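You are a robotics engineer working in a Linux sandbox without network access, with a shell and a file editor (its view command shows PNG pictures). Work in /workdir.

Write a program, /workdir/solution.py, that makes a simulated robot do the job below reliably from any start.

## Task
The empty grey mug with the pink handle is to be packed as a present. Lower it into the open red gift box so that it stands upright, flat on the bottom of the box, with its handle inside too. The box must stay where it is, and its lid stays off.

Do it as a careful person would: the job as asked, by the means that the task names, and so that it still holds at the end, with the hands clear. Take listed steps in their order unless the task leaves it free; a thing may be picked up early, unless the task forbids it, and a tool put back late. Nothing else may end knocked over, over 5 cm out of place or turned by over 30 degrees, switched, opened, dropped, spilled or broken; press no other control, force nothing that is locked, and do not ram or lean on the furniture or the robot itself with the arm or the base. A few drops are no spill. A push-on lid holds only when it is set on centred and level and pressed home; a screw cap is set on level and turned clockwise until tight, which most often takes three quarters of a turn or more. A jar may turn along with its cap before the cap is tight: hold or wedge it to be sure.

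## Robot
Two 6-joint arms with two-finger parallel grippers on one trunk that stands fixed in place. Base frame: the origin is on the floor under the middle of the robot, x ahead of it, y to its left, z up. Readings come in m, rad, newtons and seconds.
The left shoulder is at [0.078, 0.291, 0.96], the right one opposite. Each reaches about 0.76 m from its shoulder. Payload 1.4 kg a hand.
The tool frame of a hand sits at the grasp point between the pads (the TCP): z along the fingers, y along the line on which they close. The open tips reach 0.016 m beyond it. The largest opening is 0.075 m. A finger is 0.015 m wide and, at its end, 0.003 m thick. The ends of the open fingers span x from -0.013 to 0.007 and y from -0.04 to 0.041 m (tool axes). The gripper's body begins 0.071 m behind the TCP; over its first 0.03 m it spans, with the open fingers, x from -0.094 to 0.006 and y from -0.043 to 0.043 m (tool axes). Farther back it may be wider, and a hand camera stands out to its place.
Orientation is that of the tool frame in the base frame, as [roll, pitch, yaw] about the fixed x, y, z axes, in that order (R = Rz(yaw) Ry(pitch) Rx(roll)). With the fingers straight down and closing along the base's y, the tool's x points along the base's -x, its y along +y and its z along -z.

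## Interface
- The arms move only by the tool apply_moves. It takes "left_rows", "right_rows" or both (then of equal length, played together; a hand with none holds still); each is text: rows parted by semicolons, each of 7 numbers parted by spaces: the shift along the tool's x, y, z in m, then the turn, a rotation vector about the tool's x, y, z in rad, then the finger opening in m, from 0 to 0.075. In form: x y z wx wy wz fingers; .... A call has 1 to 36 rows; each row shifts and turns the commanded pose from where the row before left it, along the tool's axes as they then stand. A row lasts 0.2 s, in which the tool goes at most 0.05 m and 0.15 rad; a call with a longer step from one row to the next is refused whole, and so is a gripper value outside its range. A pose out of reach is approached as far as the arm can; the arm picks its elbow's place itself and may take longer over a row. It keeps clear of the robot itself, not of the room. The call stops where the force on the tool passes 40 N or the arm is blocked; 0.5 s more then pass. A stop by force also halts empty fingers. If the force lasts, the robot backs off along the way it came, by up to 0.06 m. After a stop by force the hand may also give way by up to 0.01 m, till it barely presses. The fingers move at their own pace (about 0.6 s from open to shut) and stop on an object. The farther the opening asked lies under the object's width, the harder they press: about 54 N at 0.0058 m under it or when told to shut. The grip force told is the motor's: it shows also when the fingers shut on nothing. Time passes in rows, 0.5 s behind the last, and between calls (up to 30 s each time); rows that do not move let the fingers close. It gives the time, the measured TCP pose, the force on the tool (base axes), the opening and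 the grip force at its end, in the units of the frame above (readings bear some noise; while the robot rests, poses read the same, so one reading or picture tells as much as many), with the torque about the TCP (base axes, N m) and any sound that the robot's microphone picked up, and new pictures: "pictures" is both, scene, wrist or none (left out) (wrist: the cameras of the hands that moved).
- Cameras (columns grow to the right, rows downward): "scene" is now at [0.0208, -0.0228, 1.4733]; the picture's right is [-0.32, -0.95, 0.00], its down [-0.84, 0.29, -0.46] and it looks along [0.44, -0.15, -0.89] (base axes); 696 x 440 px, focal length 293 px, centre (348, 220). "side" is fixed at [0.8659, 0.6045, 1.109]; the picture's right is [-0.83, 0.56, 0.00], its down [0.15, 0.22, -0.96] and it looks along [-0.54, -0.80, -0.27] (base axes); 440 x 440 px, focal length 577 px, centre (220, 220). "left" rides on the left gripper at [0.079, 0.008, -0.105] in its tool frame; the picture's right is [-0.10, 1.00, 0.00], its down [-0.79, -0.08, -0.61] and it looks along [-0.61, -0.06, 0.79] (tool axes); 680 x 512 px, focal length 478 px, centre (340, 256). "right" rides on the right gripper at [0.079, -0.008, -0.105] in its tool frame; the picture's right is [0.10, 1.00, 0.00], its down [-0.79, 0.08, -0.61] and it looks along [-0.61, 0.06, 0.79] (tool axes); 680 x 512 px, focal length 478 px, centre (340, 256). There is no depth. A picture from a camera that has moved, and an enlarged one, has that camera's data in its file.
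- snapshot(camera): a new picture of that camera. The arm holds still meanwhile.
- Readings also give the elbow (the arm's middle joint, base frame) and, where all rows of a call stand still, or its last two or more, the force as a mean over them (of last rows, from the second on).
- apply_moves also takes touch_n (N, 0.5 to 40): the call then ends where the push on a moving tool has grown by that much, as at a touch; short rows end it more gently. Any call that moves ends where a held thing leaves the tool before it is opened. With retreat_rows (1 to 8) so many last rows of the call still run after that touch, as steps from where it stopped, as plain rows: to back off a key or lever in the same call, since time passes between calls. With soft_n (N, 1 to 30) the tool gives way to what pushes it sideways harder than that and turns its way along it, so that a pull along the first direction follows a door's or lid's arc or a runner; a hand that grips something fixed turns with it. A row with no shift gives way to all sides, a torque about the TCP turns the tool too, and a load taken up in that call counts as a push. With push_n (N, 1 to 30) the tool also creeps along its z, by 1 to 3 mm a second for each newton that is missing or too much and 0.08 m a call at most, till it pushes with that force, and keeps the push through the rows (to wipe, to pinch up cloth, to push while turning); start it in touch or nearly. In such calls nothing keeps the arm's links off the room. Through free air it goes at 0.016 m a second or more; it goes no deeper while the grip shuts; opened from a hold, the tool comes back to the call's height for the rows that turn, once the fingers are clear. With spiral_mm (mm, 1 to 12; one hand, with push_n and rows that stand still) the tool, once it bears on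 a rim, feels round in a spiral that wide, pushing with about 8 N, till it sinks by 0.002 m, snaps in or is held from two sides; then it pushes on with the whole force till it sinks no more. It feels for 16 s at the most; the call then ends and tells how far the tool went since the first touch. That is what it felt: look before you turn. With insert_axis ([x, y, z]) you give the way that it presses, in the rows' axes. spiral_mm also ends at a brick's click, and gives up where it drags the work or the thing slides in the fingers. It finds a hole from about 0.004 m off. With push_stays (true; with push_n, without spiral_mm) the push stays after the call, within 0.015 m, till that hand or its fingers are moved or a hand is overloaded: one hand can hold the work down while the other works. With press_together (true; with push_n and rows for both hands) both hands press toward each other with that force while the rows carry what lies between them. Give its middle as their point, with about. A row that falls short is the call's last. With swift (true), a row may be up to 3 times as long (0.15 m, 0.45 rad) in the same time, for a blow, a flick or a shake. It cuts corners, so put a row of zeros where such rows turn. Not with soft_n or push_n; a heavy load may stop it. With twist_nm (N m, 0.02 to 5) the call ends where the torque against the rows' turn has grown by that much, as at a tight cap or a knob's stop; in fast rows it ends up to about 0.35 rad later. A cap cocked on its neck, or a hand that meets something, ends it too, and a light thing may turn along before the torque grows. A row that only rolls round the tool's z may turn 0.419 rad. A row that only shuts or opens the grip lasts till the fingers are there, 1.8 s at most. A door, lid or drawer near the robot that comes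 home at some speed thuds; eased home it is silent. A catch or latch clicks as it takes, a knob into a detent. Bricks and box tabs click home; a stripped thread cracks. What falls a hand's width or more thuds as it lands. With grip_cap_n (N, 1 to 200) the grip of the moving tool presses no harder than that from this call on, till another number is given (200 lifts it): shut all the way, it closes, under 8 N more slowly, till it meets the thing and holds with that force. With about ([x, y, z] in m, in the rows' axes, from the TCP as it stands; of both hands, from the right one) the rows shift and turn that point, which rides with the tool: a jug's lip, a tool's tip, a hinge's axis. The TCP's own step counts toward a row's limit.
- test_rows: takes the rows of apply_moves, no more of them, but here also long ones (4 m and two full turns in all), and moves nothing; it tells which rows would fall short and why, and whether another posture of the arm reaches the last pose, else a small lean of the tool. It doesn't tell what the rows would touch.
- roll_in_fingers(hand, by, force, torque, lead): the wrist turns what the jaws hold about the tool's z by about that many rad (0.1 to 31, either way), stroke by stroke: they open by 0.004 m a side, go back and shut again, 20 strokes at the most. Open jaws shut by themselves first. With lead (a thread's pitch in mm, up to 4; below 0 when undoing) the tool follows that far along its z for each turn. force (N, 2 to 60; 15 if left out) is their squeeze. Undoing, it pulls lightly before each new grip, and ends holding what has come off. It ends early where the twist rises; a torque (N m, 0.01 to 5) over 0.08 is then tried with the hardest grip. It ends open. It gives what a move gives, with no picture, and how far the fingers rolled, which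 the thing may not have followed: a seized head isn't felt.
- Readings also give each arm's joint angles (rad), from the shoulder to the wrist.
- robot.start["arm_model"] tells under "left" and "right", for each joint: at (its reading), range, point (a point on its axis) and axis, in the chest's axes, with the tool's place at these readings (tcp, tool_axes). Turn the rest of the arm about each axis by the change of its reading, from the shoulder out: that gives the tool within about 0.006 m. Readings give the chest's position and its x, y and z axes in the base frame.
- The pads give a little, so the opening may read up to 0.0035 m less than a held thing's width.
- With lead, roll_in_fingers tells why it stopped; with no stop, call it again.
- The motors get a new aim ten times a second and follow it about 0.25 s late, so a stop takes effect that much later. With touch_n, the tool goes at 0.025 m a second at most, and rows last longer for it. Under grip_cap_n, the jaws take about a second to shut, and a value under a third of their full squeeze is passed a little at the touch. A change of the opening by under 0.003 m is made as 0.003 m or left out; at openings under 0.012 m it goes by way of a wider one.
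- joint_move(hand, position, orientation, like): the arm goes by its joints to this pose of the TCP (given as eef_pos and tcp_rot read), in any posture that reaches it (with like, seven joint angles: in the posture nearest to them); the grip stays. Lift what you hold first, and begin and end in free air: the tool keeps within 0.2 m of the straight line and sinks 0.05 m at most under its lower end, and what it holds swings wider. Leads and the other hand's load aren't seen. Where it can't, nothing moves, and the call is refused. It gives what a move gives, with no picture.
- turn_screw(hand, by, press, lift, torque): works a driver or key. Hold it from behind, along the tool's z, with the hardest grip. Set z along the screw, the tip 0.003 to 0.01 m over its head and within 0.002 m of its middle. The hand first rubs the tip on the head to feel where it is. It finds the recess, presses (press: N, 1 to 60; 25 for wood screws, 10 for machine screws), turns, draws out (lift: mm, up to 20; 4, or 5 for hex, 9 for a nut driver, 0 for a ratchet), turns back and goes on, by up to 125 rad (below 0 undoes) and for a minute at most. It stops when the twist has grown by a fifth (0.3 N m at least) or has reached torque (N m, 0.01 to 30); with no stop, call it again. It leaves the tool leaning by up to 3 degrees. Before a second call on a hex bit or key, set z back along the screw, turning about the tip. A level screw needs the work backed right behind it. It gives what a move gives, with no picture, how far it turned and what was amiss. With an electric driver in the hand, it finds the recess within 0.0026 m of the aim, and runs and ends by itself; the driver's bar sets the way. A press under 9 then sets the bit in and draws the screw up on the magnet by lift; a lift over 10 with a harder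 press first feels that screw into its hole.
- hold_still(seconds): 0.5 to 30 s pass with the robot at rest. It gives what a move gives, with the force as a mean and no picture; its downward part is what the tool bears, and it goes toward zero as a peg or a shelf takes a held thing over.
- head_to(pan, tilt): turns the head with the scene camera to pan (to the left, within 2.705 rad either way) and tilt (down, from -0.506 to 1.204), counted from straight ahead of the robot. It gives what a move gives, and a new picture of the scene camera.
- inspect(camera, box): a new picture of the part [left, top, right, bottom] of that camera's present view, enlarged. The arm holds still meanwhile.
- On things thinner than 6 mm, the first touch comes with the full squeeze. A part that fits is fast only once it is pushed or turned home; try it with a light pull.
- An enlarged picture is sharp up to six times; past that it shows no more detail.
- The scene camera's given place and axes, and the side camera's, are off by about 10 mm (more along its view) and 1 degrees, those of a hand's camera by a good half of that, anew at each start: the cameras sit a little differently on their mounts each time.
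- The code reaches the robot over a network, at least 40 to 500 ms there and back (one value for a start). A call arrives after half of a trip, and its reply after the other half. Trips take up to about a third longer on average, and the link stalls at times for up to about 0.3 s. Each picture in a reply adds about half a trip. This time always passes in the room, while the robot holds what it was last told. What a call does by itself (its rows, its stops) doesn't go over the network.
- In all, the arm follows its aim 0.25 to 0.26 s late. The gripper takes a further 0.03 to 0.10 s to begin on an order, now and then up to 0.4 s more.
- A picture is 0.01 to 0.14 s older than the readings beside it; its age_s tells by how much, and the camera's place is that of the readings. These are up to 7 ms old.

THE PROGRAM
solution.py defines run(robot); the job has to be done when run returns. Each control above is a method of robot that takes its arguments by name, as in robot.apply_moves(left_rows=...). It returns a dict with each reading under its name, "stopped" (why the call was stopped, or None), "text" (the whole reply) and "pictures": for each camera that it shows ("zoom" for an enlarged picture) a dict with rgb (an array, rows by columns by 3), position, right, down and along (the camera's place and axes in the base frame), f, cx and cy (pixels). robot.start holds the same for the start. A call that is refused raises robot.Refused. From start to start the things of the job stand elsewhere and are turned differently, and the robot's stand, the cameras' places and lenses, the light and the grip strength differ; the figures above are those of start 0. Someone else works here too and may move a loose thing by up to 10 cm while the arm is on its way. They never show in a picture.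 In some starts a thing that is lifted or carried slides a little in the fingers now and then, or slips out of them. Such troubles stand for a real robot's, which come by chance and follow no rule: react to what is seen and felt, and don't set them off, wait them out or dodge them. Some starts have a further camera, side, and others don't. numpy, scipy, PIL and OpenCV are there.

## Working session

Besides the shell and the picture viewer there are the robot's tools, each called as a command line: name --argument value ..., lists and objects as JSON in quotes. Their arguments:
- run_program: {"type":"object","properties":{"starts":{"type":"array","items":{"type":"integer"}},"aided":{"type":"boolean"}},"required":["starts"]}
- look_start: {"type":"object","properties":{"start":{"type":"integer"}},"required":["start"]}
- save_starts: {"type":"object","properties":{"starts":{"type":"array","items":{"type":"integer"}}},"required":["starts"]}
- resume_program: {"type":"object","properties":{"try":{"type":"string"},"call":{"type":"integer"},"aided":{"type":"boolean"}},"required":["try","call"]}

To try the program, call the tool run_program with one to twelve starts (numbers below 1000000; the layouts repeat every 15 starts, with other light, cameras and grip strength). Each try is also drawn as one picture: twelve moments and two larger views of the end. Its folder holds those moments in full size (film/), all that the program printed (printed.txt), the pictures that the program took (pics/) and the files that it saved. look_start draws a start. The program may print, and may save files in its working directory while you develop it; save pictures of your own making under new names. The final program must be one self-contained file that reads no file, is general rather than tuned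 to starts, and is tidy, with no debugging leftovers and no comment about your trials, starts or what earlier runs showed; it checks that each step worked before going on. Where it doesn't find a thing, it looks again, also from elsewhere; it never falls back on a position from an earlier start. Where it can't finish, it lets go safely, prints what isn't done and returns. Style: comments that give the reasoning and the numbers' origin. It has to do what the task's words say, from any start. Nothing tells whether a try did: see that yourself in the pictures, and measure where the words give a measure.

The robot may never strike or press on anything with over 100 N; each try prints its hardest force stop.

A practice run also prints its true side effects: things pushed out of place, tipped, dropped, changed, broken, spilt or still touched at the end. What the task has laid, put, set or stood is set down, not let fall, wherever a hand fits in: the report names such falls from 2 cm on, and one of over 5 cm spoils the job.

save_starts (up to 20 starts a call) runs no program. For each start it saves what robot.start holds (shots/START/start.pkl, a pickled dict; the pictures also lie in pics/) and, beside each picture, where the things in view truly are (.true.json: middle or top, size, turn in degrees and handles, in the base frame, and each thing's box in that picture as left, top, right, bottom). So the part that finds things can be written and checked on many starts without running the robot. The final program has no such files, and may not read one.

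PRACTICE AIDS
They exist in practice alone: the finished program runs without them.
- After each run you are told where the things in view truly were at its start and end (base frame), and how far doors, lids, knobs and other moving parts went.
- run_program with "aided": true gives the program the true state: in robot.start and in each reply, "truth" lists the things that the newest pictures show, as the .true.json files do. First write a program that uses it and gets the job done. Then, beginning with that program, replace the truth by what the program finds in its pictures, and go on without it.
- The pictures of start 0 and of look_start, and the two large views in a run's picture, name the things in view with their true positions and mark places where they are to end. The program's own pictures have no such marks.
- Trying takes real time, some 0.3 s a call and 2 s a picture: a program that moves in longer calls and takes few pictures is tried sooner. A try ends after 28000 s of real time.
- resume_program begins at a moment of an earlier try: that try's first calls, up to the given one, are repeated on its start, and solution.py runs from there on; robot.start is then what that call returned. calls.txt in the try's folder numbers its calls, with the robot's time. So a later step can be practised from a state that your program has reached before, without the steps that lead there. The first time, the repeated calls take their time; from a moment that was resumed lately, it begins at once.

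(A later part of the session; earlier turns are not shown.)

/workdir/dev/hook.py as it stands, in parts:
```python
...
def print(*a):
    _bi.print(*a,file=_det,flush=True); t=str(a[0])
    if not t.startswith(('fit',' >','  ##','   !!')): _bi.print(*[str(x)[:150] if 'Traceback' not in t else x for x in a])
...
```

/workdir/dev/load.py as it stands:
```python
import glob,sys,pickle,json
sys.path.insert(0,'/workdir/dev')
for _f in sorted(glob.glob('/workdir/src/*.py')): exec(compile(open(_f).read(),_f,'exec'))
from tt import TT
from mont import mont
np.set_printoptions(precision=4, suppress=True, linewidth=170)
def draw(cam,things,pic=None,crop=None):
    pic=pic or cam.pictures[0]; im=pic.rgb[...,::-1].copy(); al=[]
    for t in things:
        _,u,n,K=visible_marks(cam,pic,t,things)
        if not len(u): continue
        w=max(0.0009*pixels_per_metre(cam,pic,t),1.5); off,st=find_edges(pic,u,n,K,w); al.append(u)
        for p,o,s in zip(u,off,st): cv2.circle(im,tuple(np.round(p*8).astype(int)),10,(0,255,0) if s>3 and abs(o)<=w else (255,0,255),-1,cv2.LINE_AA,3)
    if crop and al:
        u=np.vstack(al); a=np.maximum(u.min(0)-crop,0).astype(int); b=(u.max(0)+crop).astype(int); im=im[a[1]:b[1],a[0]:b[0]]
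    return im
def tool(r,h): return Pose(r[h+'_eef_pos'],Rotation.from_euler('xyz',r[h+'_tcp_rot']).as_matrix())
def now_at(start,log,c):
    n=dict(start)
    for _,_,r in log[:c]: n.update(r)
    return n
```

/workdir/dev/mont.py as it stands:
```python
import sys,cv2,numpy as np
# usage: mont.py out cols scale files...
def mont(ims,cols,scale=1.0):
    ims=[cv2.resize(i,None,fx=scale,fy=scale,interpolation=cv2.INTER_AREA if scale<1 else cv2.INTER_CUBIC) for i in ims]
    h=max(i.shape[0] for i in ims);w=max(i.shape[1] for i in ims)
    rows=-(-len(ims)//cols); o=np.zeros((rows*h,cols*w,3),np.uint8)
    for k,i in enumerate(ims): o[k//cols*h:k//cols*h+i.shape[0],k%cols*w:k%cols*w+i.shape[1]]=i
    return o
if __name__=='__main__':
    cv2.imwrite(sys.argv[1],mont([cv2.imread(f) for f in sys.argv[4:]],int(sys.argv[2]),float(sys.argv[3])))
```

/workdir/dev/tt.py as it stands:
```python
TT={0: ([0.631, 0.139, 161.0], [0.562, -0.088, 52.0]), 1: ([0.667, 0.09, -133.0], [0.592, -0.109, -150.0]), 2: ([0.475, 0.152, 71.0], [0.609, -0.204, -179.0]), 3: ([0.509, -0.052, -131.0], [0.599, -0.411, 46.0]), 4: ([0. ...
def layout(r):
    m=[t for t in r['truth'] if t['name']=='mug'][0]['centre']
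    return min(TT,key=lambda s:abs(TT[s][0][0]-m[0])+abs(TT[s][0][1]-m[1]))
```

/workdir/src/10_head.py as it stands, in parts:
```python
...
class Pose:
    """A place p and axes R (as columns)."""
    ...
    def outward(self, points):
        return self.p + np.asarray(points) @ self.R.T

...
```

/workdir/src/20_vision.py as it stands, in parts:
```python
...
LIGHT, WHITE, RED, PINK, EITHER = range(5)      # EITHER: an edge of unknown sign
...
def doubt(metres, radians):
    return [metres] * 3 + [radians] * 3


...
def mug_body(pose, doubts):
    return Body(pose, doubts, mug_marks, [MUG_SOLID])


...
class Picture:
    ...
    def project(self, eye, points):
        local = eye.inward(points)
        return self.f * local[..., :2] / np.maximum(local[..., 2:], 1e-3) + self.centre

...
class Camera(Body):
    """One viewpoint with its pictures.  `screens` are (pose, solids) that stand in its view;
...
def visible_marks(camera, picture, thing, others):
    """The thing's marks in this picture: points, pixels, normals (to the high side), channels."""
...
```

```bash
cd /workdir; cat > dev/m1.py <<'E'
exec(open('dev/load.py').read())
ims=[]
for run in sys.argv[1:]:
    start,log=pickle.load(open(run+'/log.pkl','rb')); fits=pickle.load(open(run+'/fits.pkl','rb'))
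    f=[f for f in fits if f[0]=='survey'][0]; c=f[1]
    pic=Picture(log[c][2]['pictures']['zoom'])
    shade=np.log(cv2.GaussianBlur(pic.rgb.astype(np.float32),(0,0),1.5)+12)
    slope=np.hypot(*np.gradient(shade,axis=(0,1))).max(2)
    im=np.zeros(slope.shape+(3,),np.uint8); im[slope>0.035]=(90,0,0); im[slope>0.05]=(255,100,0); im[slope>0.07]=(0,200,0); im[slope>0.1]=(0,255,255); im[slope>0.14]=(0,0,255)
    print(pic.rgb.shape,pic.f,np.median(slope)); ims.append(np.hstack([pic.rgb[...,::-1],im]))
cv2.imwrite('/tmp/a.png',np.vstack(ims))
E
python3 dev/m1.py runs/008_start{4,6,1,5}
```

```text
(440, 696, 3) 772.9 0.017218508
(440, 696, 3) 767.8 0.01562012
(440, 696, 3) 779.2 0.016786467
(440, 696, 3) 739.0 0.01533193
```

View /tmp/a.png

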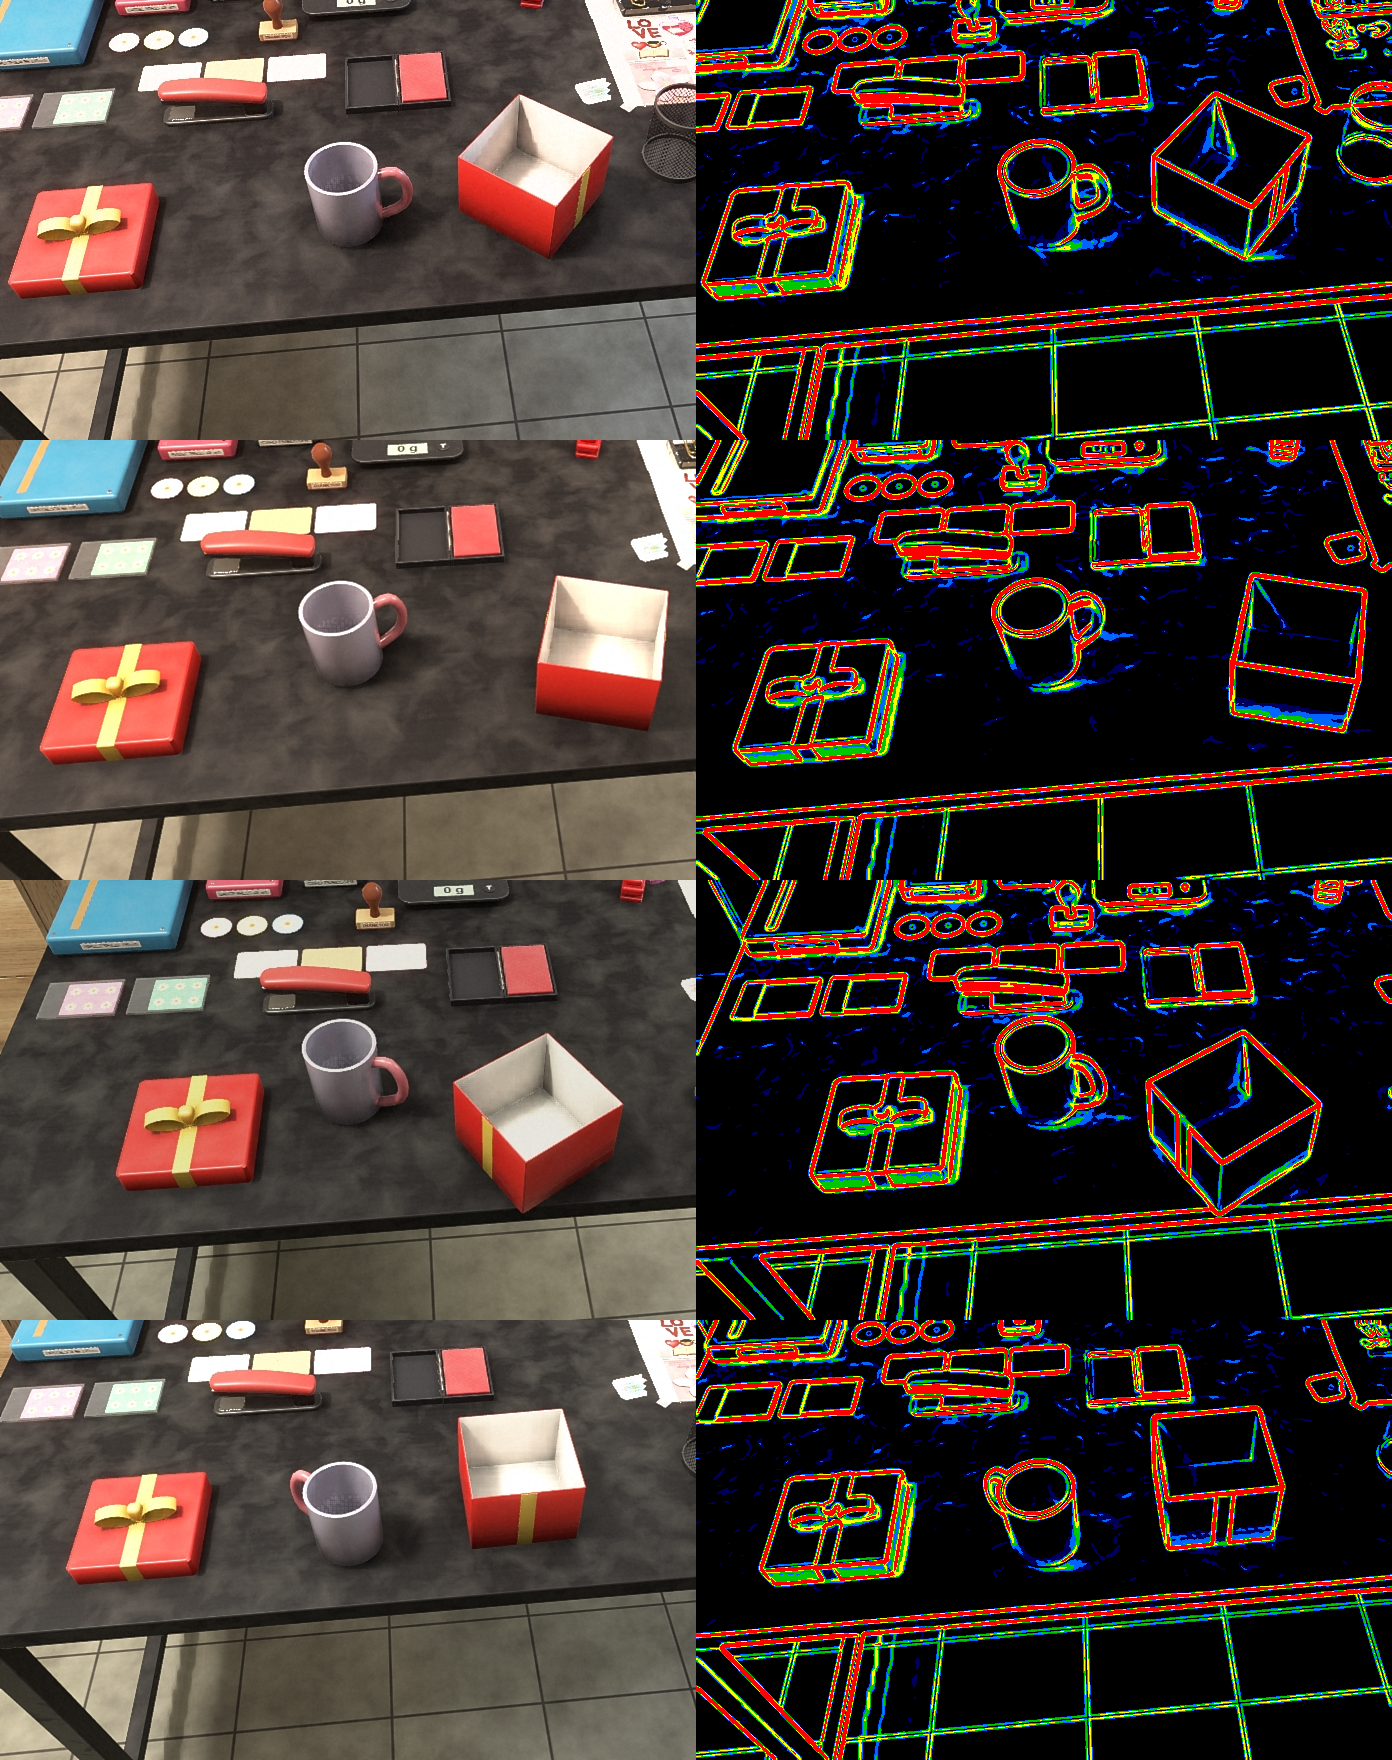

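```bash
cd /workdir; python3 - <<'E'
import json,glob
for s in (1,):
    t=json.load(open(glob.glob('shots/%d/pics/*scene.true.json'%s)[0]))
    t=t if isinstance(t,list) else t.get('things',t)
    for x in t: print({k:v for k,v in x.items() if k!='box'})
E
cat dev/tt.py; sed -n 1,12p runs/008_start1/calls.txt | cut -c1-200
```

```text
{'name': 'mug', 'centre': [0.667, 0.09, 0.8], 'size': [0.119, 0.08, 0.1], 'yaw': -133.0, 'tilt': 0, 'foot_top_z': [0.75, 0.85]}
{'name': 'box lid', 'centre': [0.64, 0.28, 0.776], 'size': [0.139, 0.139, 0.052], 'yaw': -90.0, 'tilt': 0, 'foot_top_z': [0.75, 0.802]}
{'name': 'gift box', 'centre': [0.592, -0.109, 0.798], 'size': [0.131, 0.131, 0.097], 'yaw': -150.0, 'tilt': 0, 'foot_top_z': [0.75, 0.847]}
TT={0: ([0.631, 0.139, 161.0], [0.562, -0.088, 52.0]), 1: ([0.667, 0.09, -133.0], [0.592, -0.109, -150.0]), 2: ([0.475, 0.152, 71.0], [0.609, -0.204, -179.0]), 3: ([0.509, -0.052, -131.0], [0.599, -0.411, 46.0]), 4: ([0.634, 0.052, -112.0], [0.653, -0.156, -41.0]), 5: ([0.617, 0.091, 33.0], [0.643, -0.128, -88.0]), 6: ([0.632, 0.111, -91.0], [0.581, -0.166, 164.0]), 7: ([0.477, 0.16, 153.0], [0.529, -0.164, 121.0]), 8: ([0.576, 0.069, 40.0], [0.53, -0.105, -144.0]), 9: ([0.557, 0.02, -127.0], [0.595, -0.158, -137.0]), 10: ([0.677, 0.061, -70.0], [0.703, -0.146, -131.0]), 11: ([0.566, 0.118, -78.0], [0.6, -0.055, 69.0]), 12: ([0.611, 0.026, 42.0], [0.617, -0.163, 1.0]), 13: ([0.612, 0.029, -35.0], [0.598, -0.191, 122.0]), 14: ([0.686, -0.023, -64.0], [0.546, -0.244, 149.0])}
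def layout(r):
    m=[t for t in r['truth'] if t['name']=='mug'][0]['centre']
    return min(TT,key=lambda s:abs(TT[s][0][0]-m[0])+abs(TT[s][0][1]-m[1]))
1 3.0 s apply_moves
2 3.0 s snapshot
3 6.1 s apply_moves
4 6.1 s snapshot
5 7.3 s head_to
6 7.9 s inspect
7 8.3 s inspect
8 8.7 s inspect
9 14.1 s apply_moves
10 14.1 s inspect
11 14.2 s snapshot
12 16.5 s apply_moves
```

```bash
cd /workdir; for r in 007_start0 008_start1 008_start2 008_start5; do echo $r; grep "watch\| > " runs/$r/printed.txt | tail -22 | cut -c1-250; done
```

```text
007_start0
 > survey packed False ('mug', [0.631, 0.139, 0.8], 161.0, 0, 0.75)
 > plan cost 9.4 left side -1 tilt 56 swing -28 handle -135 play 13.5
 > take c18 t24 mug [635.0, 128.0, 750.0] inbox [223.9, 68.4, 0.7] yaw 129 lean 0.0 w 8.7 Fz 1.6 spare 100 ('mug', [0.631, 0.136, 0.8], 158.0, 1, 0.749) ('box', [0.562, -0.088, 0.798], 52.0, 0, 0.75)
 > lift c23 t32 mug [636.0, 127.0, 875.0] inbox [223.7, 67.5, 125.1] yaw 129 lean 0.1 w 8.5 Fz -1.6 spare 66 ('mug', [0.63, 0.134, 0.922], 158.0, 2, 0.87) ('box', [0.562, -0.088, 0.798], 52.0, 0, 0.75)
fit009 c24 watch | 1.00/124 p[550.9, -90.3, 749.6] y52 l0.0 d[0.2, 0.0, 0.0] | 0.76/44 p[637.3, 121.4, 871.2] y179 l3.1 d[1.8, -6.0, -3.5]
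fit010 c27 post_watcher | 1.00/87 | cam[-11.0, 3.0, 7.0] [-3.0, 0.9, -0.4]
fit011 c29 watch | 1.00/69 1.00/87 p[550.9, -90.4, 749.6] y52 l0.0 d[-0.0, -0.2, 0.0] | 0.26/5 0.61/43 p[566.9, -77.0, 867.7] y-173 l2.5 d[1.1, 8.7, -2.6] | cam[0.0, -0.0, 0.0] [-0.0, -0.0, 0.0]
 > steer c33 t44 mug [563.0, -90.0, 878.0] inbox [7.7, -9.9, 127.9] yaw 135 lean 0.6 w 8.5 Fz -3.9 spare 32 off [1.0, -1.6, 5.7] ('mug', [0.555, -0.086, 0.928], 164.0, 1, 0.876) ('box', [0.562, -0.088, 0.798], 52.0, 0, 0.75)
fit012 c35 watch | 1.00/70 1.00/87 p[550.9, -90.4, 749.6] y52 l0.0 d[-0.0, 0.0, 0.0] | 0.50/16 0.61/43 p[562.4, -92.4, 875.7] y-175 l1.0 d[-1.0, -1.9, -1.8] | cam[0.0, -0.0, -0.0] [0.0, -0.0, 0.0]
 > steer c42 t53 mug [562.0, -90.0, 851.0] inbox [7.5, -8.2, 101.1] yaw 135 lean 0.2 w 8.5 Fz -2.8 spare 36 off [-0.4, -0.7, -3.1] ('mug', [0.555, -0.084, 0.903], 165.0, 0, 0.853) ('box', [0.562, -0.088, 0.798], 52.0, 0, 0.75)
fit013 c44 watch | 1.00/62 0.97/85 p[550.9, -90.4, 749.6] y52 l0.0 d[-0.0, -0.0, -0.0] | 0.57/17 0.49/37 p[563.0, -88.7, 848.9] y-172 l0.8 d[1.0, 0.9, -1.7] | cam[0.0, 0.0, 0.0] [-0.0, 0.0, 0.0]
 > steer c49 t60 mug [562.0, -89.0, 815.0] inbox [8.4, -8.2, 65.4] yaw 135 lean 0.3 w 8.5 Fz -0.4 spare 41 off [0.1, 0.0, 1.4] ('mug', [0.555, -0.086, 0.871], 165.0, 1, 0.82) ('box', [0.562, -0.088, 0.798], 52.0, 0, 0.75)
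fit014 c51 watch | 1.00/53 0.97/85 p[550.7, -90.2, 749.6] y52 l0.0 d[-0.2, 0.2, -0.0] | 0.43/13 0.63/55 p[562.6, -90.6, 815.8] y-173 l1.6 d[0.2, -1.7, 0.8] | cam[-0.0, 1.0, 0.0] [-0.0, 0.1, -0.1]
 > steer c58 t68 mug [560.0, -87.0, 772.0] inbox [8.8, -5.3, 22.1] yaw 135 lean 0.6 w 8.5 Fz -4.5 spare 45 off [-1.9, 2.1, -3.9] ('mug', [0.555, -0.083, 0.826], 164.0, 3, 0.773) ('box', [0.562, -0.088, 0.798], 52.0, 0, 0.75)
fit015 c60 watch | 1.00/38 1.00/79 p[550.6, -90.2, 749.6] y52 l0.0 d[-0.1, 0.1, -0.0] | 0.37/7 0.95/55 p[559.4, -88.7, 772.6] y-174 l2.7 d[-0.9, -2.1, 0.9] | cam[1.0, 2.0, 0.0] [-0.1, 0.1, -0.0]
 > let_go c70 t83 mug [566.0, -90.0, 803.0] inbox [9.7, -12.0, 53.3] yaw 135 lean 0.4 w 19.6 Fz -2.3 spare 42 ('mug', [0.554, -0.08, 0.804], 166.0, 0, 0.754) ('box', [0.562, -0.088, 0.799], 52.0, 0, 0.75)
 > set_down c70 t83 mug [566.0, -90.0, 803.0] inbox [9.7, -12.0, 53.3] yaw 135 lean 0.4 w 19.6 Fz -2.3 spare 42 off [4.0, -1.3, 49.3] ('mug', [0.554, -0.08, 0.804], 166.0, 0, 0.754) ('box', [0.562, -0.088, 0.799], 52.0, 0, 0.75)
 > survey packed True ('mug', [0.554, -0.08, 0.804], 166.0, 0, 0.754)
008_start1
 > take c36 t47 mug [599.0, 145.0, 750.0] inbox [155.6, 200.7, 0.9] yaw -148 lean 0.0 w 9.2 Fz 1.8 spare 62 ('mug', [0.618, 0.13, 0.805], -131.0, 5, 0.749) ('box', [0.592, -0.109, 0.798], -150.0, 0, 0.75)
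 > survey packed False ('mug', [0.64, 0.15, 0.8], -126.0, 0, 0.75)
 > plan cost 19.5 left side 1 tilt 60 swing -12 handle -82 play 8.9
 > staging cost 19.3 left tilt 48 to [653.4, 133.0, 750.5] -90
 > take c56 t74 mug [623.0, 163.0, 750.0] inbox [186.0, 204.0, 0.9] yaw -138 lean 0.0 w 8.6 Fz 2.4 spare 99 ('mug', [0.639, 0.152, 0.801], -130.0, 2, 0.75) ('box', [0.592, -0.109, 0.798], -150.0, 0, 0.75)
 > lift c61 t81 mug [623.0, 161.0, 873.0] inbox [184.5, 203.0, 123.6] yaw -138 lean 0.2 w 7.8 Fz -4.0 spare 68 ('mug', [0.641, 0.15, 0.922], -129.0, 3, 0.87) ('box', [0.592, -0.109, 0.798], -150.0, 0, 0.75)
fit021 c62 watch | 1.00/124 p[566.3, -107.2, 749.6] y31 l0.0 d[-0.0, -0.1, 0.0] | 0.89/121 p[629.5, 163.8, 870.2] y-109 l3.3 d[6.8, 2.4, -3.0]
 > carry c64 t86 mug [563.0, -99.0, 870.0] inbox [1.6, 8.7, 120.8] yaw -131 lean 0.3 w 7.8 Fz -6.2 spare 21 off [0.9, 1.6, -1.4] ('mug', [0.581, -0.11, 0.917], -120.0, 1, 0.867) ('box', [0.592, -0.109, 0.798], -150.0, 0, 0.75)
fit022 c66 post_watcher | 1.00/102 | cam[-31.0, 4.0, 9.0] [-1.3, -2.0, -2.1]
fit023 c68 post_watcher | 1.00/99 | cam[-2.0, 2.0, -2.0] [-0.2, -0.1, -0.1]
fit024 c70 watch | 0.97/70 1.00/100 p[566.3, -107.3, 749.6] y31 l0.0 d[-0.0, -0.1, -0.0] | 0.78/74 0.70/114 p[564.5, -91.3, 865.7] y-100 l1.2 d[1.3, 8.2, -5.1] | cam[-0.0, 0.0, -0.0] [-0.0, -0.1, -0.0]
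 > steer c74 t96 mug [561.0, -99.0, 867.0] inbox [-0.6, 9.5, 117.0] yaw -131 lean 0.6 w 7.8 Fz -6.0 spare 22 off [-1.3, 1.2, -5.2] ('mug', [0.577, -0.118, 0.917], -120.0, 1, 0.866) ('box', [0.592, -0.109, 0.798], -150.0, 0, 0.75)
fit025 c76 watch | 0.97/66 1.00/99 p[566.4, -107.2, 749.6] y31 l0.0 d[0.1, 0.1, -0.0] | 0.79/81 0.67/108 p[560.9, -99.4, 865.5] y-100 l0.6 d[-0.0, -0.0, -1.1] | cam[-0.0, 0.0, -0.0] [-0.0, -0.1, 0.0]
 > steer c79 t98 mug [561.0, -102.0, 854.0] inbox [-1.5, 7.3, 104.1] yaw -131 lean 0.1 w 7.8 Fz -3.9 spare 27 off [-1.0, -1.2, -0.1] ('mug', [0.577, -0.12, 0.906], -120.0, 1, 0.855) ('box', [0.592, -0.109, 0.798], -150.0, 0, 0.75)
fit026 c81 watch | 0.97/64 1.00/98 p[566.4, -107.3, 749.6] y31 l0.0 d[-0.0, -0.1, -0.0] | 0.76/78 0.70/112 p[560.8, -102.0, 853.9] y-100 l0.3 d[-0.6, -0.3, 0.3] | cam[-0.0, 0.0, -0.0] [-0.0, -0.1, 0.0]
 > steer c86 t104 mug [562.0, -101.0, 814.0] inbox [-0.3, 7.2, 64.3] yaw -131 lean 0.2 w 7.8 Fz -2.3 spare 37 off [0.1, -0.6, 0.3] ('mug', [0.578, -0.12, 0.867], -120.0, 1, 0.816) ('box', [0.592, -0.109, 0.798], -150.0, 0, 0.75)
fit027 c88 watch | 0.92/59 1.00/98 p[566.1, -107.1, 749.6] y31 l0.0 d[-0.3, 0.2, -0.0] | 0.74/75 0.79/117 p[561.9, -102.5, 815.8] y-100 l0.6 d[-0.6, -1.3, 2.0] | cam[1.0, 0.0, 0.0] [0.0, -0.0, 0.1]
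 > steer c92 t109 mug [562.0, -100.0, 776.0] inbox [-0.2, 8.0, 26.1] yaw -131 lean 0.2 w 7.3 Fz -0.4 spare 44 off [-0.3, 0.1, 0.1] ('mug', [0.581, -0.119, 0.825], -119.0, 3, 0.772) ('box', [0.592, -0.109, 0.798], -150.0, 0, 0.75)
fit028 c94 watch | 1.00/69 1.00/98 p[565.9, -107.1, 749.6] y31 l0.0 d[-0.1, -0.0, -0.0] | 0.83/69 0.84/94 p[565.3, -101.3, 774.1] y-101 l2.1 d[3.5, -1.0, -1.5] | cam[-0.0, 0.0, 0.0] [-0.0, -0.1, -0.0]
 > let_go c102 t118 mug [560.0, -99.0, 795.0] inbox [-0.8, 10.1, 45.6] yaw -131 lean 1.0 w 19.4 Fz -3.2 spare 32 ('mug', [0.586, -0.121, 0.804], -117.0, 0, 0.754) ('box', [0.592, -0.109, 0.799], -150.0, 0, 0.75)
 > set_down c102 t118 mug [560.0, -99.0, 795.0] inbox [-0.8, 10.1, 45.6] yaw -131 lean 1.0 w 19.4 Fz -3.2 spare 32 off [-1.9, 1.6, 41.6] ('mug', [0.586, -0.121, 0.804], -117.0, 0, 0.754) ('box', [0.592, -0.109, 0.799], -150.0, 0, 0.75)
 > survey packed True ('mug', [0.586, -0.121, 0.804], -117.0, 0, 0.754)
008_start2
 > survey packed False ('mug', [0.475, 0.152, 0.8], 71.0, 0, 0.75)
 > plan cost 3.3 right side 1 tilt 44 swing 0 handle 44 play 13.2
 > take c16 t26 mug [455.0, 126.0, 750.0] inbox [-136.8, 336.6, 0.8] yaw 91 lean 0.0 w 8.0 Fz 2.9 spare 56 ('mug', [0.478, 0.153, 0.801], 74.0, 1, 0.75) ('box', [0.609, -0.204, 0.798], -179.0, 0, 0.75)
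 > lift c21 t34 mug [455.0, 126.0, 872.0] inbox [-137.0, 337.5, 122.3] yaw 91 lean 0.0 w 7.7 Fz -6.8 spare 19 ('mug', [0.478, 0.155, 0.921], 74.0, 1, 0.869) ('box', [0.609, -0.204, 0.798], -179.0, 0, 0.75)
fit009 c22 watch | 0.86/38 p[594.0, -211.0, 749.6] y0 l0.0 d[0.4, -0.6, 0.0] | 0.83/5 p[457.4, 127.4, 873.6] y92 l0.4 d[2.4, 1.0, 1.7]
 > carry c24 t41 mug [585.0, -217.0, 870.0] inbox [-9.1, -6.0, 120.1] yaw 46 lean 0.7 w 7.7 Fz -5.4 spare 62 off [-1.3, 2.6, -2.1] ('mug', [0.617, -0.213, 0.921], 29.0, 2, 0.868) ('box', [0.609, -0.204, 0.798], -179.0, 0, 0.75)
fit010 c26 post_watcher | 0.81/89 | cam[-9.0, -7.0, 4.0] [2.2, -0.3, -1.1]
fit011 c28 post_watcher | 0.82/92 | cam[-1.0, -3.0, 0.0] [0.2, 0.1, -0.3]
fit012 c30 watch | 0.94/92 0.73/91 p[593.4, -210.3, 749.6] y0 l0.0 d[-0.5, 0.7, 0.0] | 1.00/26 0.88/90 p[586.4, -227.3, 870.2] y50 l1.4 d[1.0, -10.0, 0.3] | cam[0.0, 1.0, 0.0] [0.1, -0.0, -0.1]
 > steer c33 t53 mug [586.0, -219.0, 872.0] inbox [-7.8, -8.4, 121.9] yaw 46 lean 0.1 w 7.7 Fz -2.7 spare 54 off [-0.1, 0.3, -0.3] ('mug', [0.618, -0.209, 0.922], 25.0, 1, 0.87) ('box', [0.609, -0.204, 0.798], -179.0, 0, 0.75)
fit013 c35 watch | 0.99/95 0.76/87 p[593.4, -210.3, 749.6] y0 l0.0 d[-0.0, -0.0, 0.0] | 0.92/22 0.77/82 p[586.9, -222.6, 870.3] y46 l0.4 d[1.2, -3.8, -1.2] | cam[-0.0, 2.0, -0.0] [-0.2, 0.1, -0.0]
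 > steer c38 t58 mug [586.0, -220.0, 853.0] inbox [-7.7, -9.4, 103.3] yaw 46 lean 0.3 w 7.7 Fz -2.3 spare 59 off [-0.0, -0.7, -0.9] ('mug', [0.617, -0.205, 0.904], 25.0, 1, 0.853) ('box', [0.609, -0.204, 0.798], -179.0, 0, 0.75)
fit014 c40 watch | 0.95/82 0.80/86 p[593.6, -210.4, 749.6] y0 l0.0 d[0.2, -0.1, -0.0] | 0.91/20 0.81/87 p[585.9, -219.4, 853.2] y46 l0.3 d[0.2, 0.3, 0.2] | cam[0.0, 1.0, -0.0] [-0.1, 0.1, -0.0]
 > steer c45 t65 mug [585.0, -220.0, 813.0] inbox [-8.4, -9.6, 63.3] yaw 46 lean 0.1 w 7.7 Fz -0.5 spare 75 off [-0.7, -0.9, -0.7] ('mug', [0.617, -0.205, 0.864], 26.0, 1, 0.813) ('box', [0.609, -0.204, 0.798], -179.0, 0, 0.75)
fit015 c47 watch | 1.00/73 0.80/86 p[593.4, -210.3, 749.6] y0 l0.0 d[-0.1, 0.1, -0.0] | 0.83/15 0.80/81 p[583.9, -218.0, 812.8] y46 l0.8 d[-1.3, 2.0, -0.2] | cam[1.0, 2.0, 0.0] [-0.1, 0.2, -0.1]
 > steer c50 t70 mug [586.0, -218.0, 777.0] inbox [-7.7, -7.9, 26.9] yaw 46 lean 0.1 w 7.7 Fz -0.7 spare 88 off [0.0, 0.8, 0.9] ('mug', [0.617, -0.205, 0.828], 26.0, 1, 0.777) ('box', [0.609, -0.204, 0.798], -179.0, 0, 0.75)
fit016 c52 watch | 1.00/43 0.80/86 p[592.4, -210.1, 749.6] y0 l0.0 d[-1.0, 0.2, -0.0] | 0.83/10 0.77/37 p[584.0, -217.6, 775.6] y45 l0.7 d[-1.7, 0.7, -0.9] | cam[1.0, 1.0, 1.0] [0.1, 0.2, -0.3]
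 > let_go c62 t85 mug [583.0, -221.0, 789.0] inbox [-9.7, -10.6, 39.1] yaw 46 lean 0.9 w 18.7 Fz -3.4 spare 83 ('mug', [0.621, -0.204, 0.804], 28.0, 0, 0.754) ('box', [0.609, -0.204, 0.799], -179.0, 0, 0.75)
 > set_down c62 t85 mug [583.0, -221.0, 789.0] inbox [-9.7, -10.6, 39.1] yaw 46 lean 0.9 w 18.7 Fz -3.4 spare 83 off [-2.1, -1.9, 35.1] ('mug', [0.621, -0.204, 0.804], 28.0, 0, 0.754) ('box', [0.609, -0.204, 0.799], -179.0, 0, 0.75)
 > survey packed True ('mug', [0.621, -0.204, 0.804], 28.0, 0, 0.754)
008_start5
 > take c17 t23 mug [580.0, 85.0, 750.0] inbox [-36.2, 207.7, 0.8] yaw 52 lean 0.0 w 10.7 Fz 2.7 spare 48 ('mug', [0.617, 0.093, 0.801], 34.0, 1, 0.75) ('box', [0.643, -0.128, 0.798], -88.0, 0, 0.75)
 > survey packed False ('mug', [0.605, 0.106, 0.8], 40.0, 0, 0.75)
 > plan cost 15.6 right side -1 tilt 60 swing -8 handle 31 play 9.3
 > no staging
 > take c35 t51 mug [570.0, 98.0, 750.0] inbox [-46.7, 221.2, 0.8] yaw 59 lean 0.0 w 11.3 Fz 3.2 spare 59 ('mug', [0.609, 0.105, 0.801], 37.0, 1, 0.75) ('box', [0.643, -0.128, 0.798], -88.0, 0, 0.75)
 > lift c40 t58 mug [571.0, 100.0, 871.0] inbox [-45.8, 222.6, 121.1] yaw 59 lean 0.1 w 8.4 Fz -2.8 spare 31 ('mug', [0.618, 0.107, 0.919], 31.0, 6, 0.862) ('box', [0.643, -0.128, 0.798], -88.0, 0, 0.75)
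fit015 c41 watch | 1.00/5 p[624.2, -121.3, 749.6] y2 l0.0 d[0.5, -0.1, 0.0] | 0.68/73 p[576.2, 97.6, 876.2] y61 l5.7 d[5.6, -2.1, 5.5]
 > carry c44 t63 mug [607.0, -117.0, 867.0] inbox [-17.1, 4.5, 117.6] yaw 34 lean 0.9 w 8.1 Fz -4.4 spare 80 off [-4.3, -2.3, -4.6] ('mug', [0.656, -0.122, 0.908], 5.0, 2, 0.855) ('box', [0.645, -0.142, 0.799], -87.0, 0, 0.75)
fit016 c46 post_watcher | 0.81/87 | cam[-21.0, 15.0, 11.0] [2.2, 0.9, 1.3]
fit017 c48 post_watcher | 0.81/87 | cam[-2.0, 1.0, -0.0] [-0.2, -0.0, 0.0]
fit018 c50 watch | 0.40/31 0.70/76 p[625.2, -122.2, 749.6] y3 l0.0 d[1.0, -0.9, 0.0] | 0.73/77 0.75/99 p[623.5, -116.0, 854.6] y32 l3.0 d[15.9, 1.2, -13.6] | cam[0.0, -4.0, -1.0] [0.1, -0.3, 0.0]
 > steer c54 t74 mug [613.0, -116.0, 876.0] inbox [-12.4, 6.9, 126.3] yaw 33 lean 0.4 w 8.1 Fz -3.6 spare 65 off [0.5, 0.1, 4.1] ('mug', [0.649, -0.121, 0.93], 9.0, 0, 0.88) ('box', [0.645, -0.142, 0.799], -87.0, 0, 0.75)
fit019 c56 watch | 0.39/31 0.77/96 p[625.2, -122.1, 749.6] y3 l0.0 d[0.0, 0.0, -0.0] | 0.79/82 0.63/77 p[613.3, -116.1, 877.6] y36 l0.4 d[0.7, -0.2, 1.7] | cam[-0.0, -3.0, -4.0] [-0.3, -0.3, 0.1]
 > steer c59 t78 mug [613.0, -116.0, 853.0] inbox [-12.4, 6.5, 103.8] yaw 33 lean 0.1 w 8.1 Fz -2.7 spare 74 off [0.5, -0.2, -0.4] ('mug', [0.648, -0.12, 0.907], 9.0, 1, 0.856) ('box', [0.645, -0.142, 0.799], -87.0, 0, 0.75)
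fit020 c61 watch | 0.40/30 0.79/84 p[625.3, -122.1, 749.6] y3 l0.0 d[0.1, 0.0, -0.0] | 0.73/76 0.70/88 p[613.4, -115.8, 852.2] y36 l0.2 d[0.9, 0.4, -1.1] | cam[0.0, -4.0, -0.0] [0.2, -0.1, 0.1]
 > steer c65 t82 mug [613.0, -116.0, 813.0] inbox [-11.9, 6.9, 63.7] yaw 33 lean 0.3 w 8.1 Fz -0.3 spare 88 off [1.0, 0.1, -0.3] ('mug', [0.648, -0.121, 0.867], 9.0, 1, 0.816) ('box', [0.645, -0.142, 0.799], -87.0, 0, 0.75)
fit021 c67 watch | 0.33/23 0.80/86 p[623.8, -122.4, 749.6] y2 l0.0 d[-1.5, -0.3, -0.0] | 0.71/62 0.62/83 p[612.6, -116.9, 813.8] y34 l0.1 d[-0.6, -1.1, 0.5] | cam[-0.0, -3.0, 0.0] [0.2, 0.0, -0.0]
 > steer c71 t87 mug [610.0, -115.0, 775.0] inbox [-13.2, 7.5, 25.0] yaw 34 lean 0.1 w 8.1 Fz -0.8 spare 100 off [-0.4, 0.8, -1.0] ('mug', [0.645, -0.116, 0.828], 11.0, 1, 0.778) ('box', [0.645, -0.141, 0.799], -87.0, 0, 0.75)
fit022 c73 watch | 0.43/31 0.81/87 p[624.4, -120.8, 749.6] y3 l0.0 d[0.5, 1.6, 0.0] | 0.66/57 0.74/76 p[610.5, -113.5, 774.0] y34 l0.3 d[0.2, 2.0, -0.5] | cam[0.0, -2.0, -1.0] [-0.1, 0.2, 0.0]
 > let_go c83 t100 mug [609.0, -113.0, 790.0] inbox [-14.6, 8.8, 40.1] yaw 33 lean 1.1 w 19.1 Fz -2.9 spare 93 ('mug', [0.648, -0.117, 0.804], 12.0, 0, 0.754) ('box', [0.646, -0.14, 0.799], -86.0, 0, 0.75)
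 > set_down c83 t100 mug [609.0, -113.0, 790.0] inbox [-14.6, 8.8, 40.1] yaw 33 lean 1.1 w 19.1 Fz -2.9 spare 93 off [-1.7, 1.8, 36.1] ('mug', [0.648, -0.117, 0.804], 12.0, 0, 0.754) ('box', [0.646, -0.14, 0.799], -86.0, 0, 0.75)
 > survey packed True ('mug', [0.648, -0.117, 0.804], 12.0, 0, 0.754)
```

```bash
cd /workdir; python3 dev/mont.py /tmp/a.png 1 1.1 runs/007_start0/fit012_watch.jpg runs/007_start0/fit014_watch.jpg runs/008_start2/fit013_watch.jpg
```

```text
(no output)
```

View /tmp/a.png

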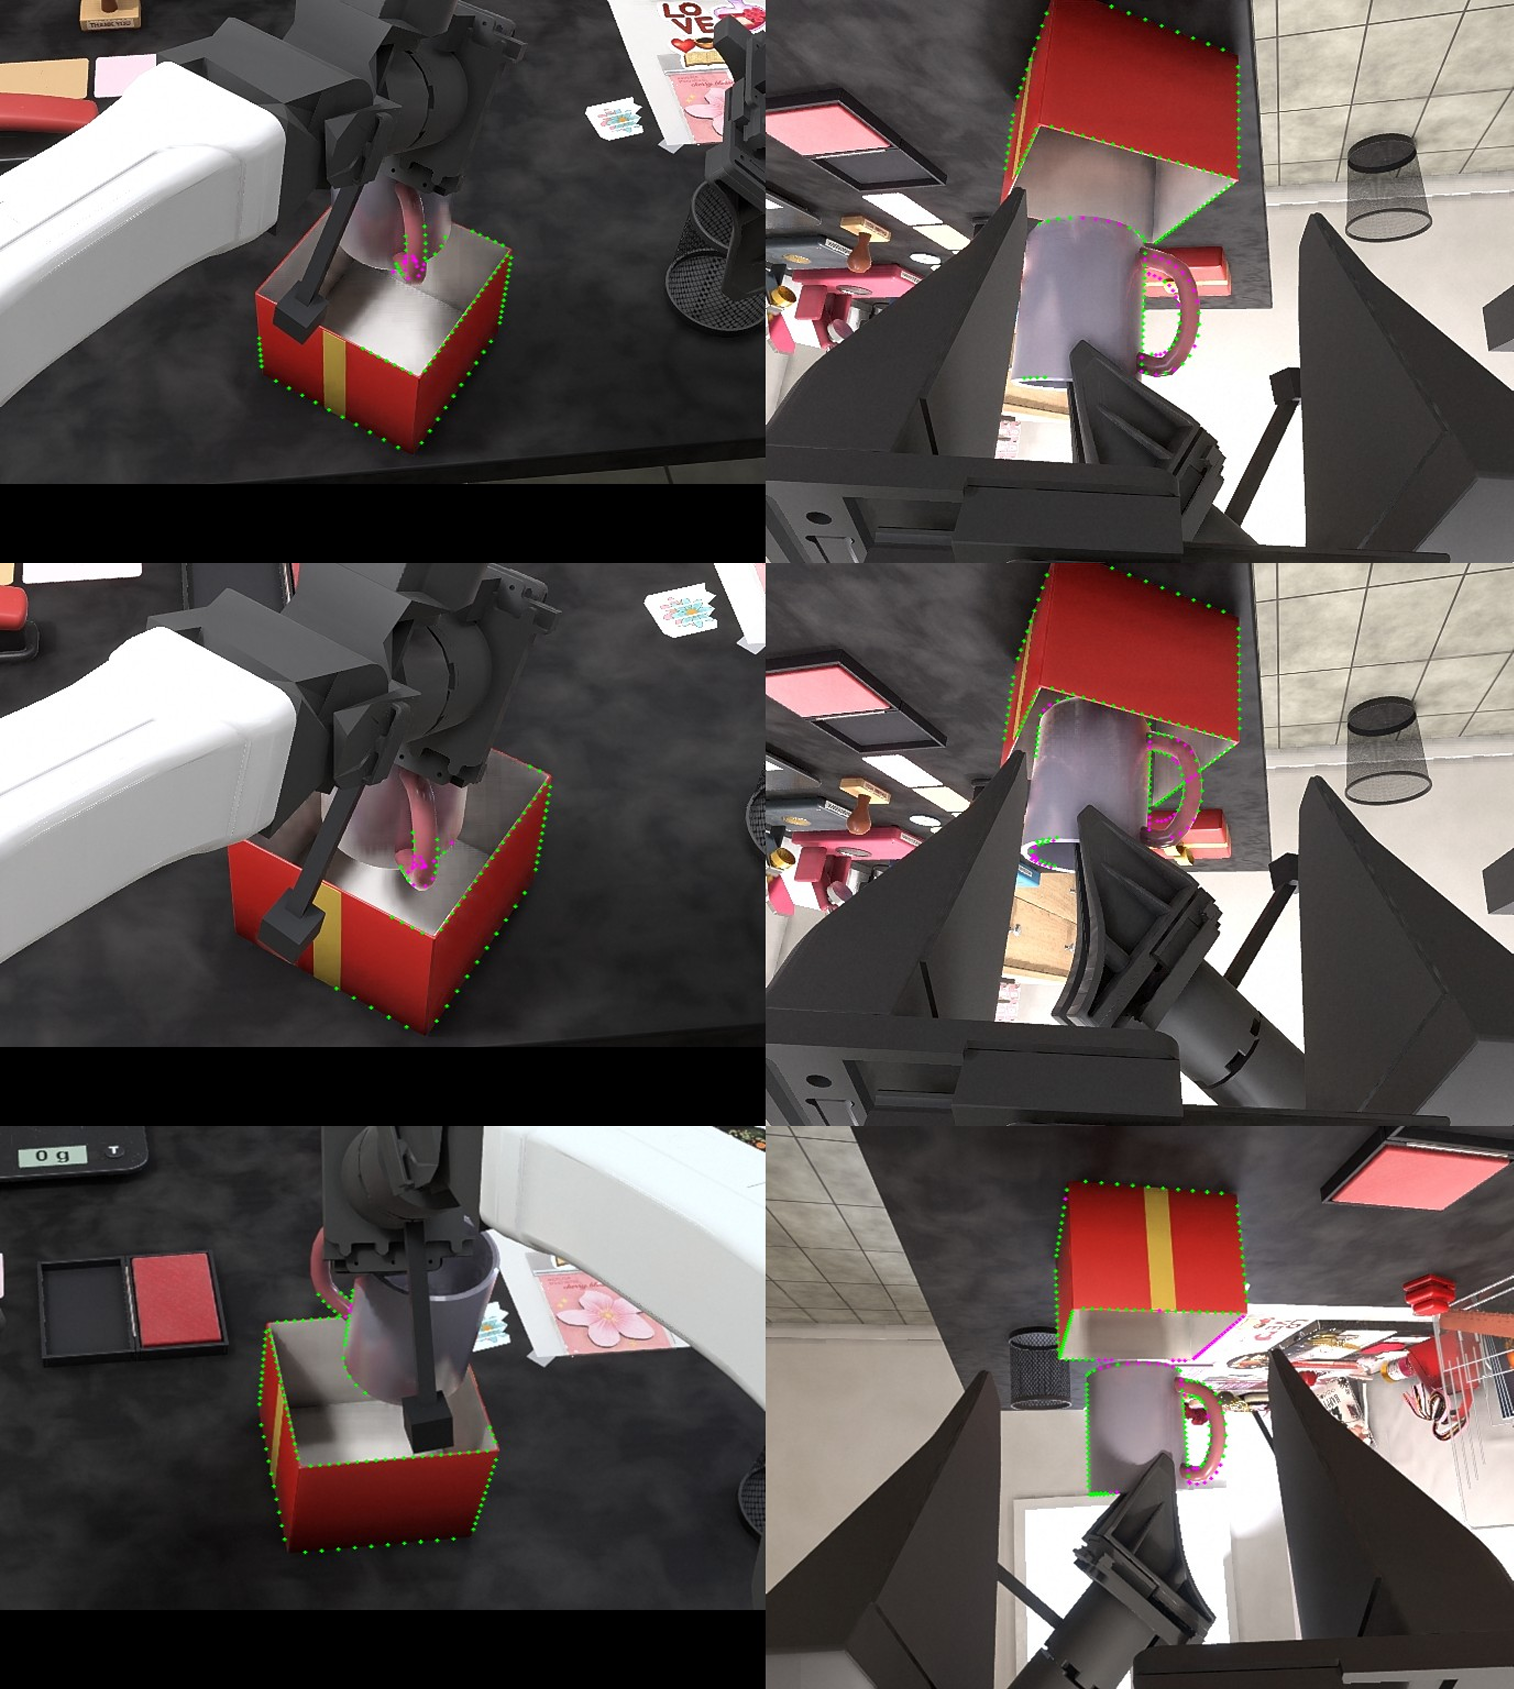

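```bash
cd /workdir; cat > dev/h1.py <<'E'
exec(open('dev/load.py').read())
ims=[]
for run,k in (('runs/007_start0',1),('runs/008_start1',1),('runs/008_start2',1),('runs/008_start5',1)):
    start,log=pickle.load(open(run+'/log.pkl','rb')); fits=pickle.load(open(run+'/fits.pkl','rb'))
    who,c,cams,things=[f for f in fits if f[0]=='watch' and len(f[2])==2][k]
    (h,d),=log[c-1][2]['pictures'].items(); pics=[Picture(log[c-2][2]['pictures']['zoom']),Picture(d)]
    o='left' if h=='right' else 'right'
    mounts={h:Pose(*f[2][0][:2]) for h,f in zip(('left','right'),fits[:2])}
    mug=mug_body(Pose(*things[1][:2]),doubt(1,1))
    row=[]
    for cam,pic in zip(cams,pics):
        cam=Camera(Pose(*cam[:2]),doubt(1,1),[pic])
        u0=pic.project(cam,mug.outward([0,0,0.09])); S=0.11*pic.f/np.linalg.norm(cam.p-mug.p); z=400/S
        M=np.array([[z,0,400-z*u0[0]],[0,z,400-z*u0[1]]]); im=cv2.warpAffine(pic.rgb[...,::-1].copy(),M,(800,800),flags=cv2.INTER_CUBIC)
        _,u,n,K=visible_marks(cam,pic,mug,[])
        for p in u[K==PINK]: cv2.circle(im,tuple(np.round(M@np.r_[p,1]).astype(int)),2,(0,255,0),-1)
        row.append(im)
    ims.append(row[1])
cv2.imwrite('/tmp/a.png',np.vstack([np.hstack(ims[:2]),np.hstack(ims[2:])]))
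E
python3 dev/h1.py
```

```text
(no output)
```

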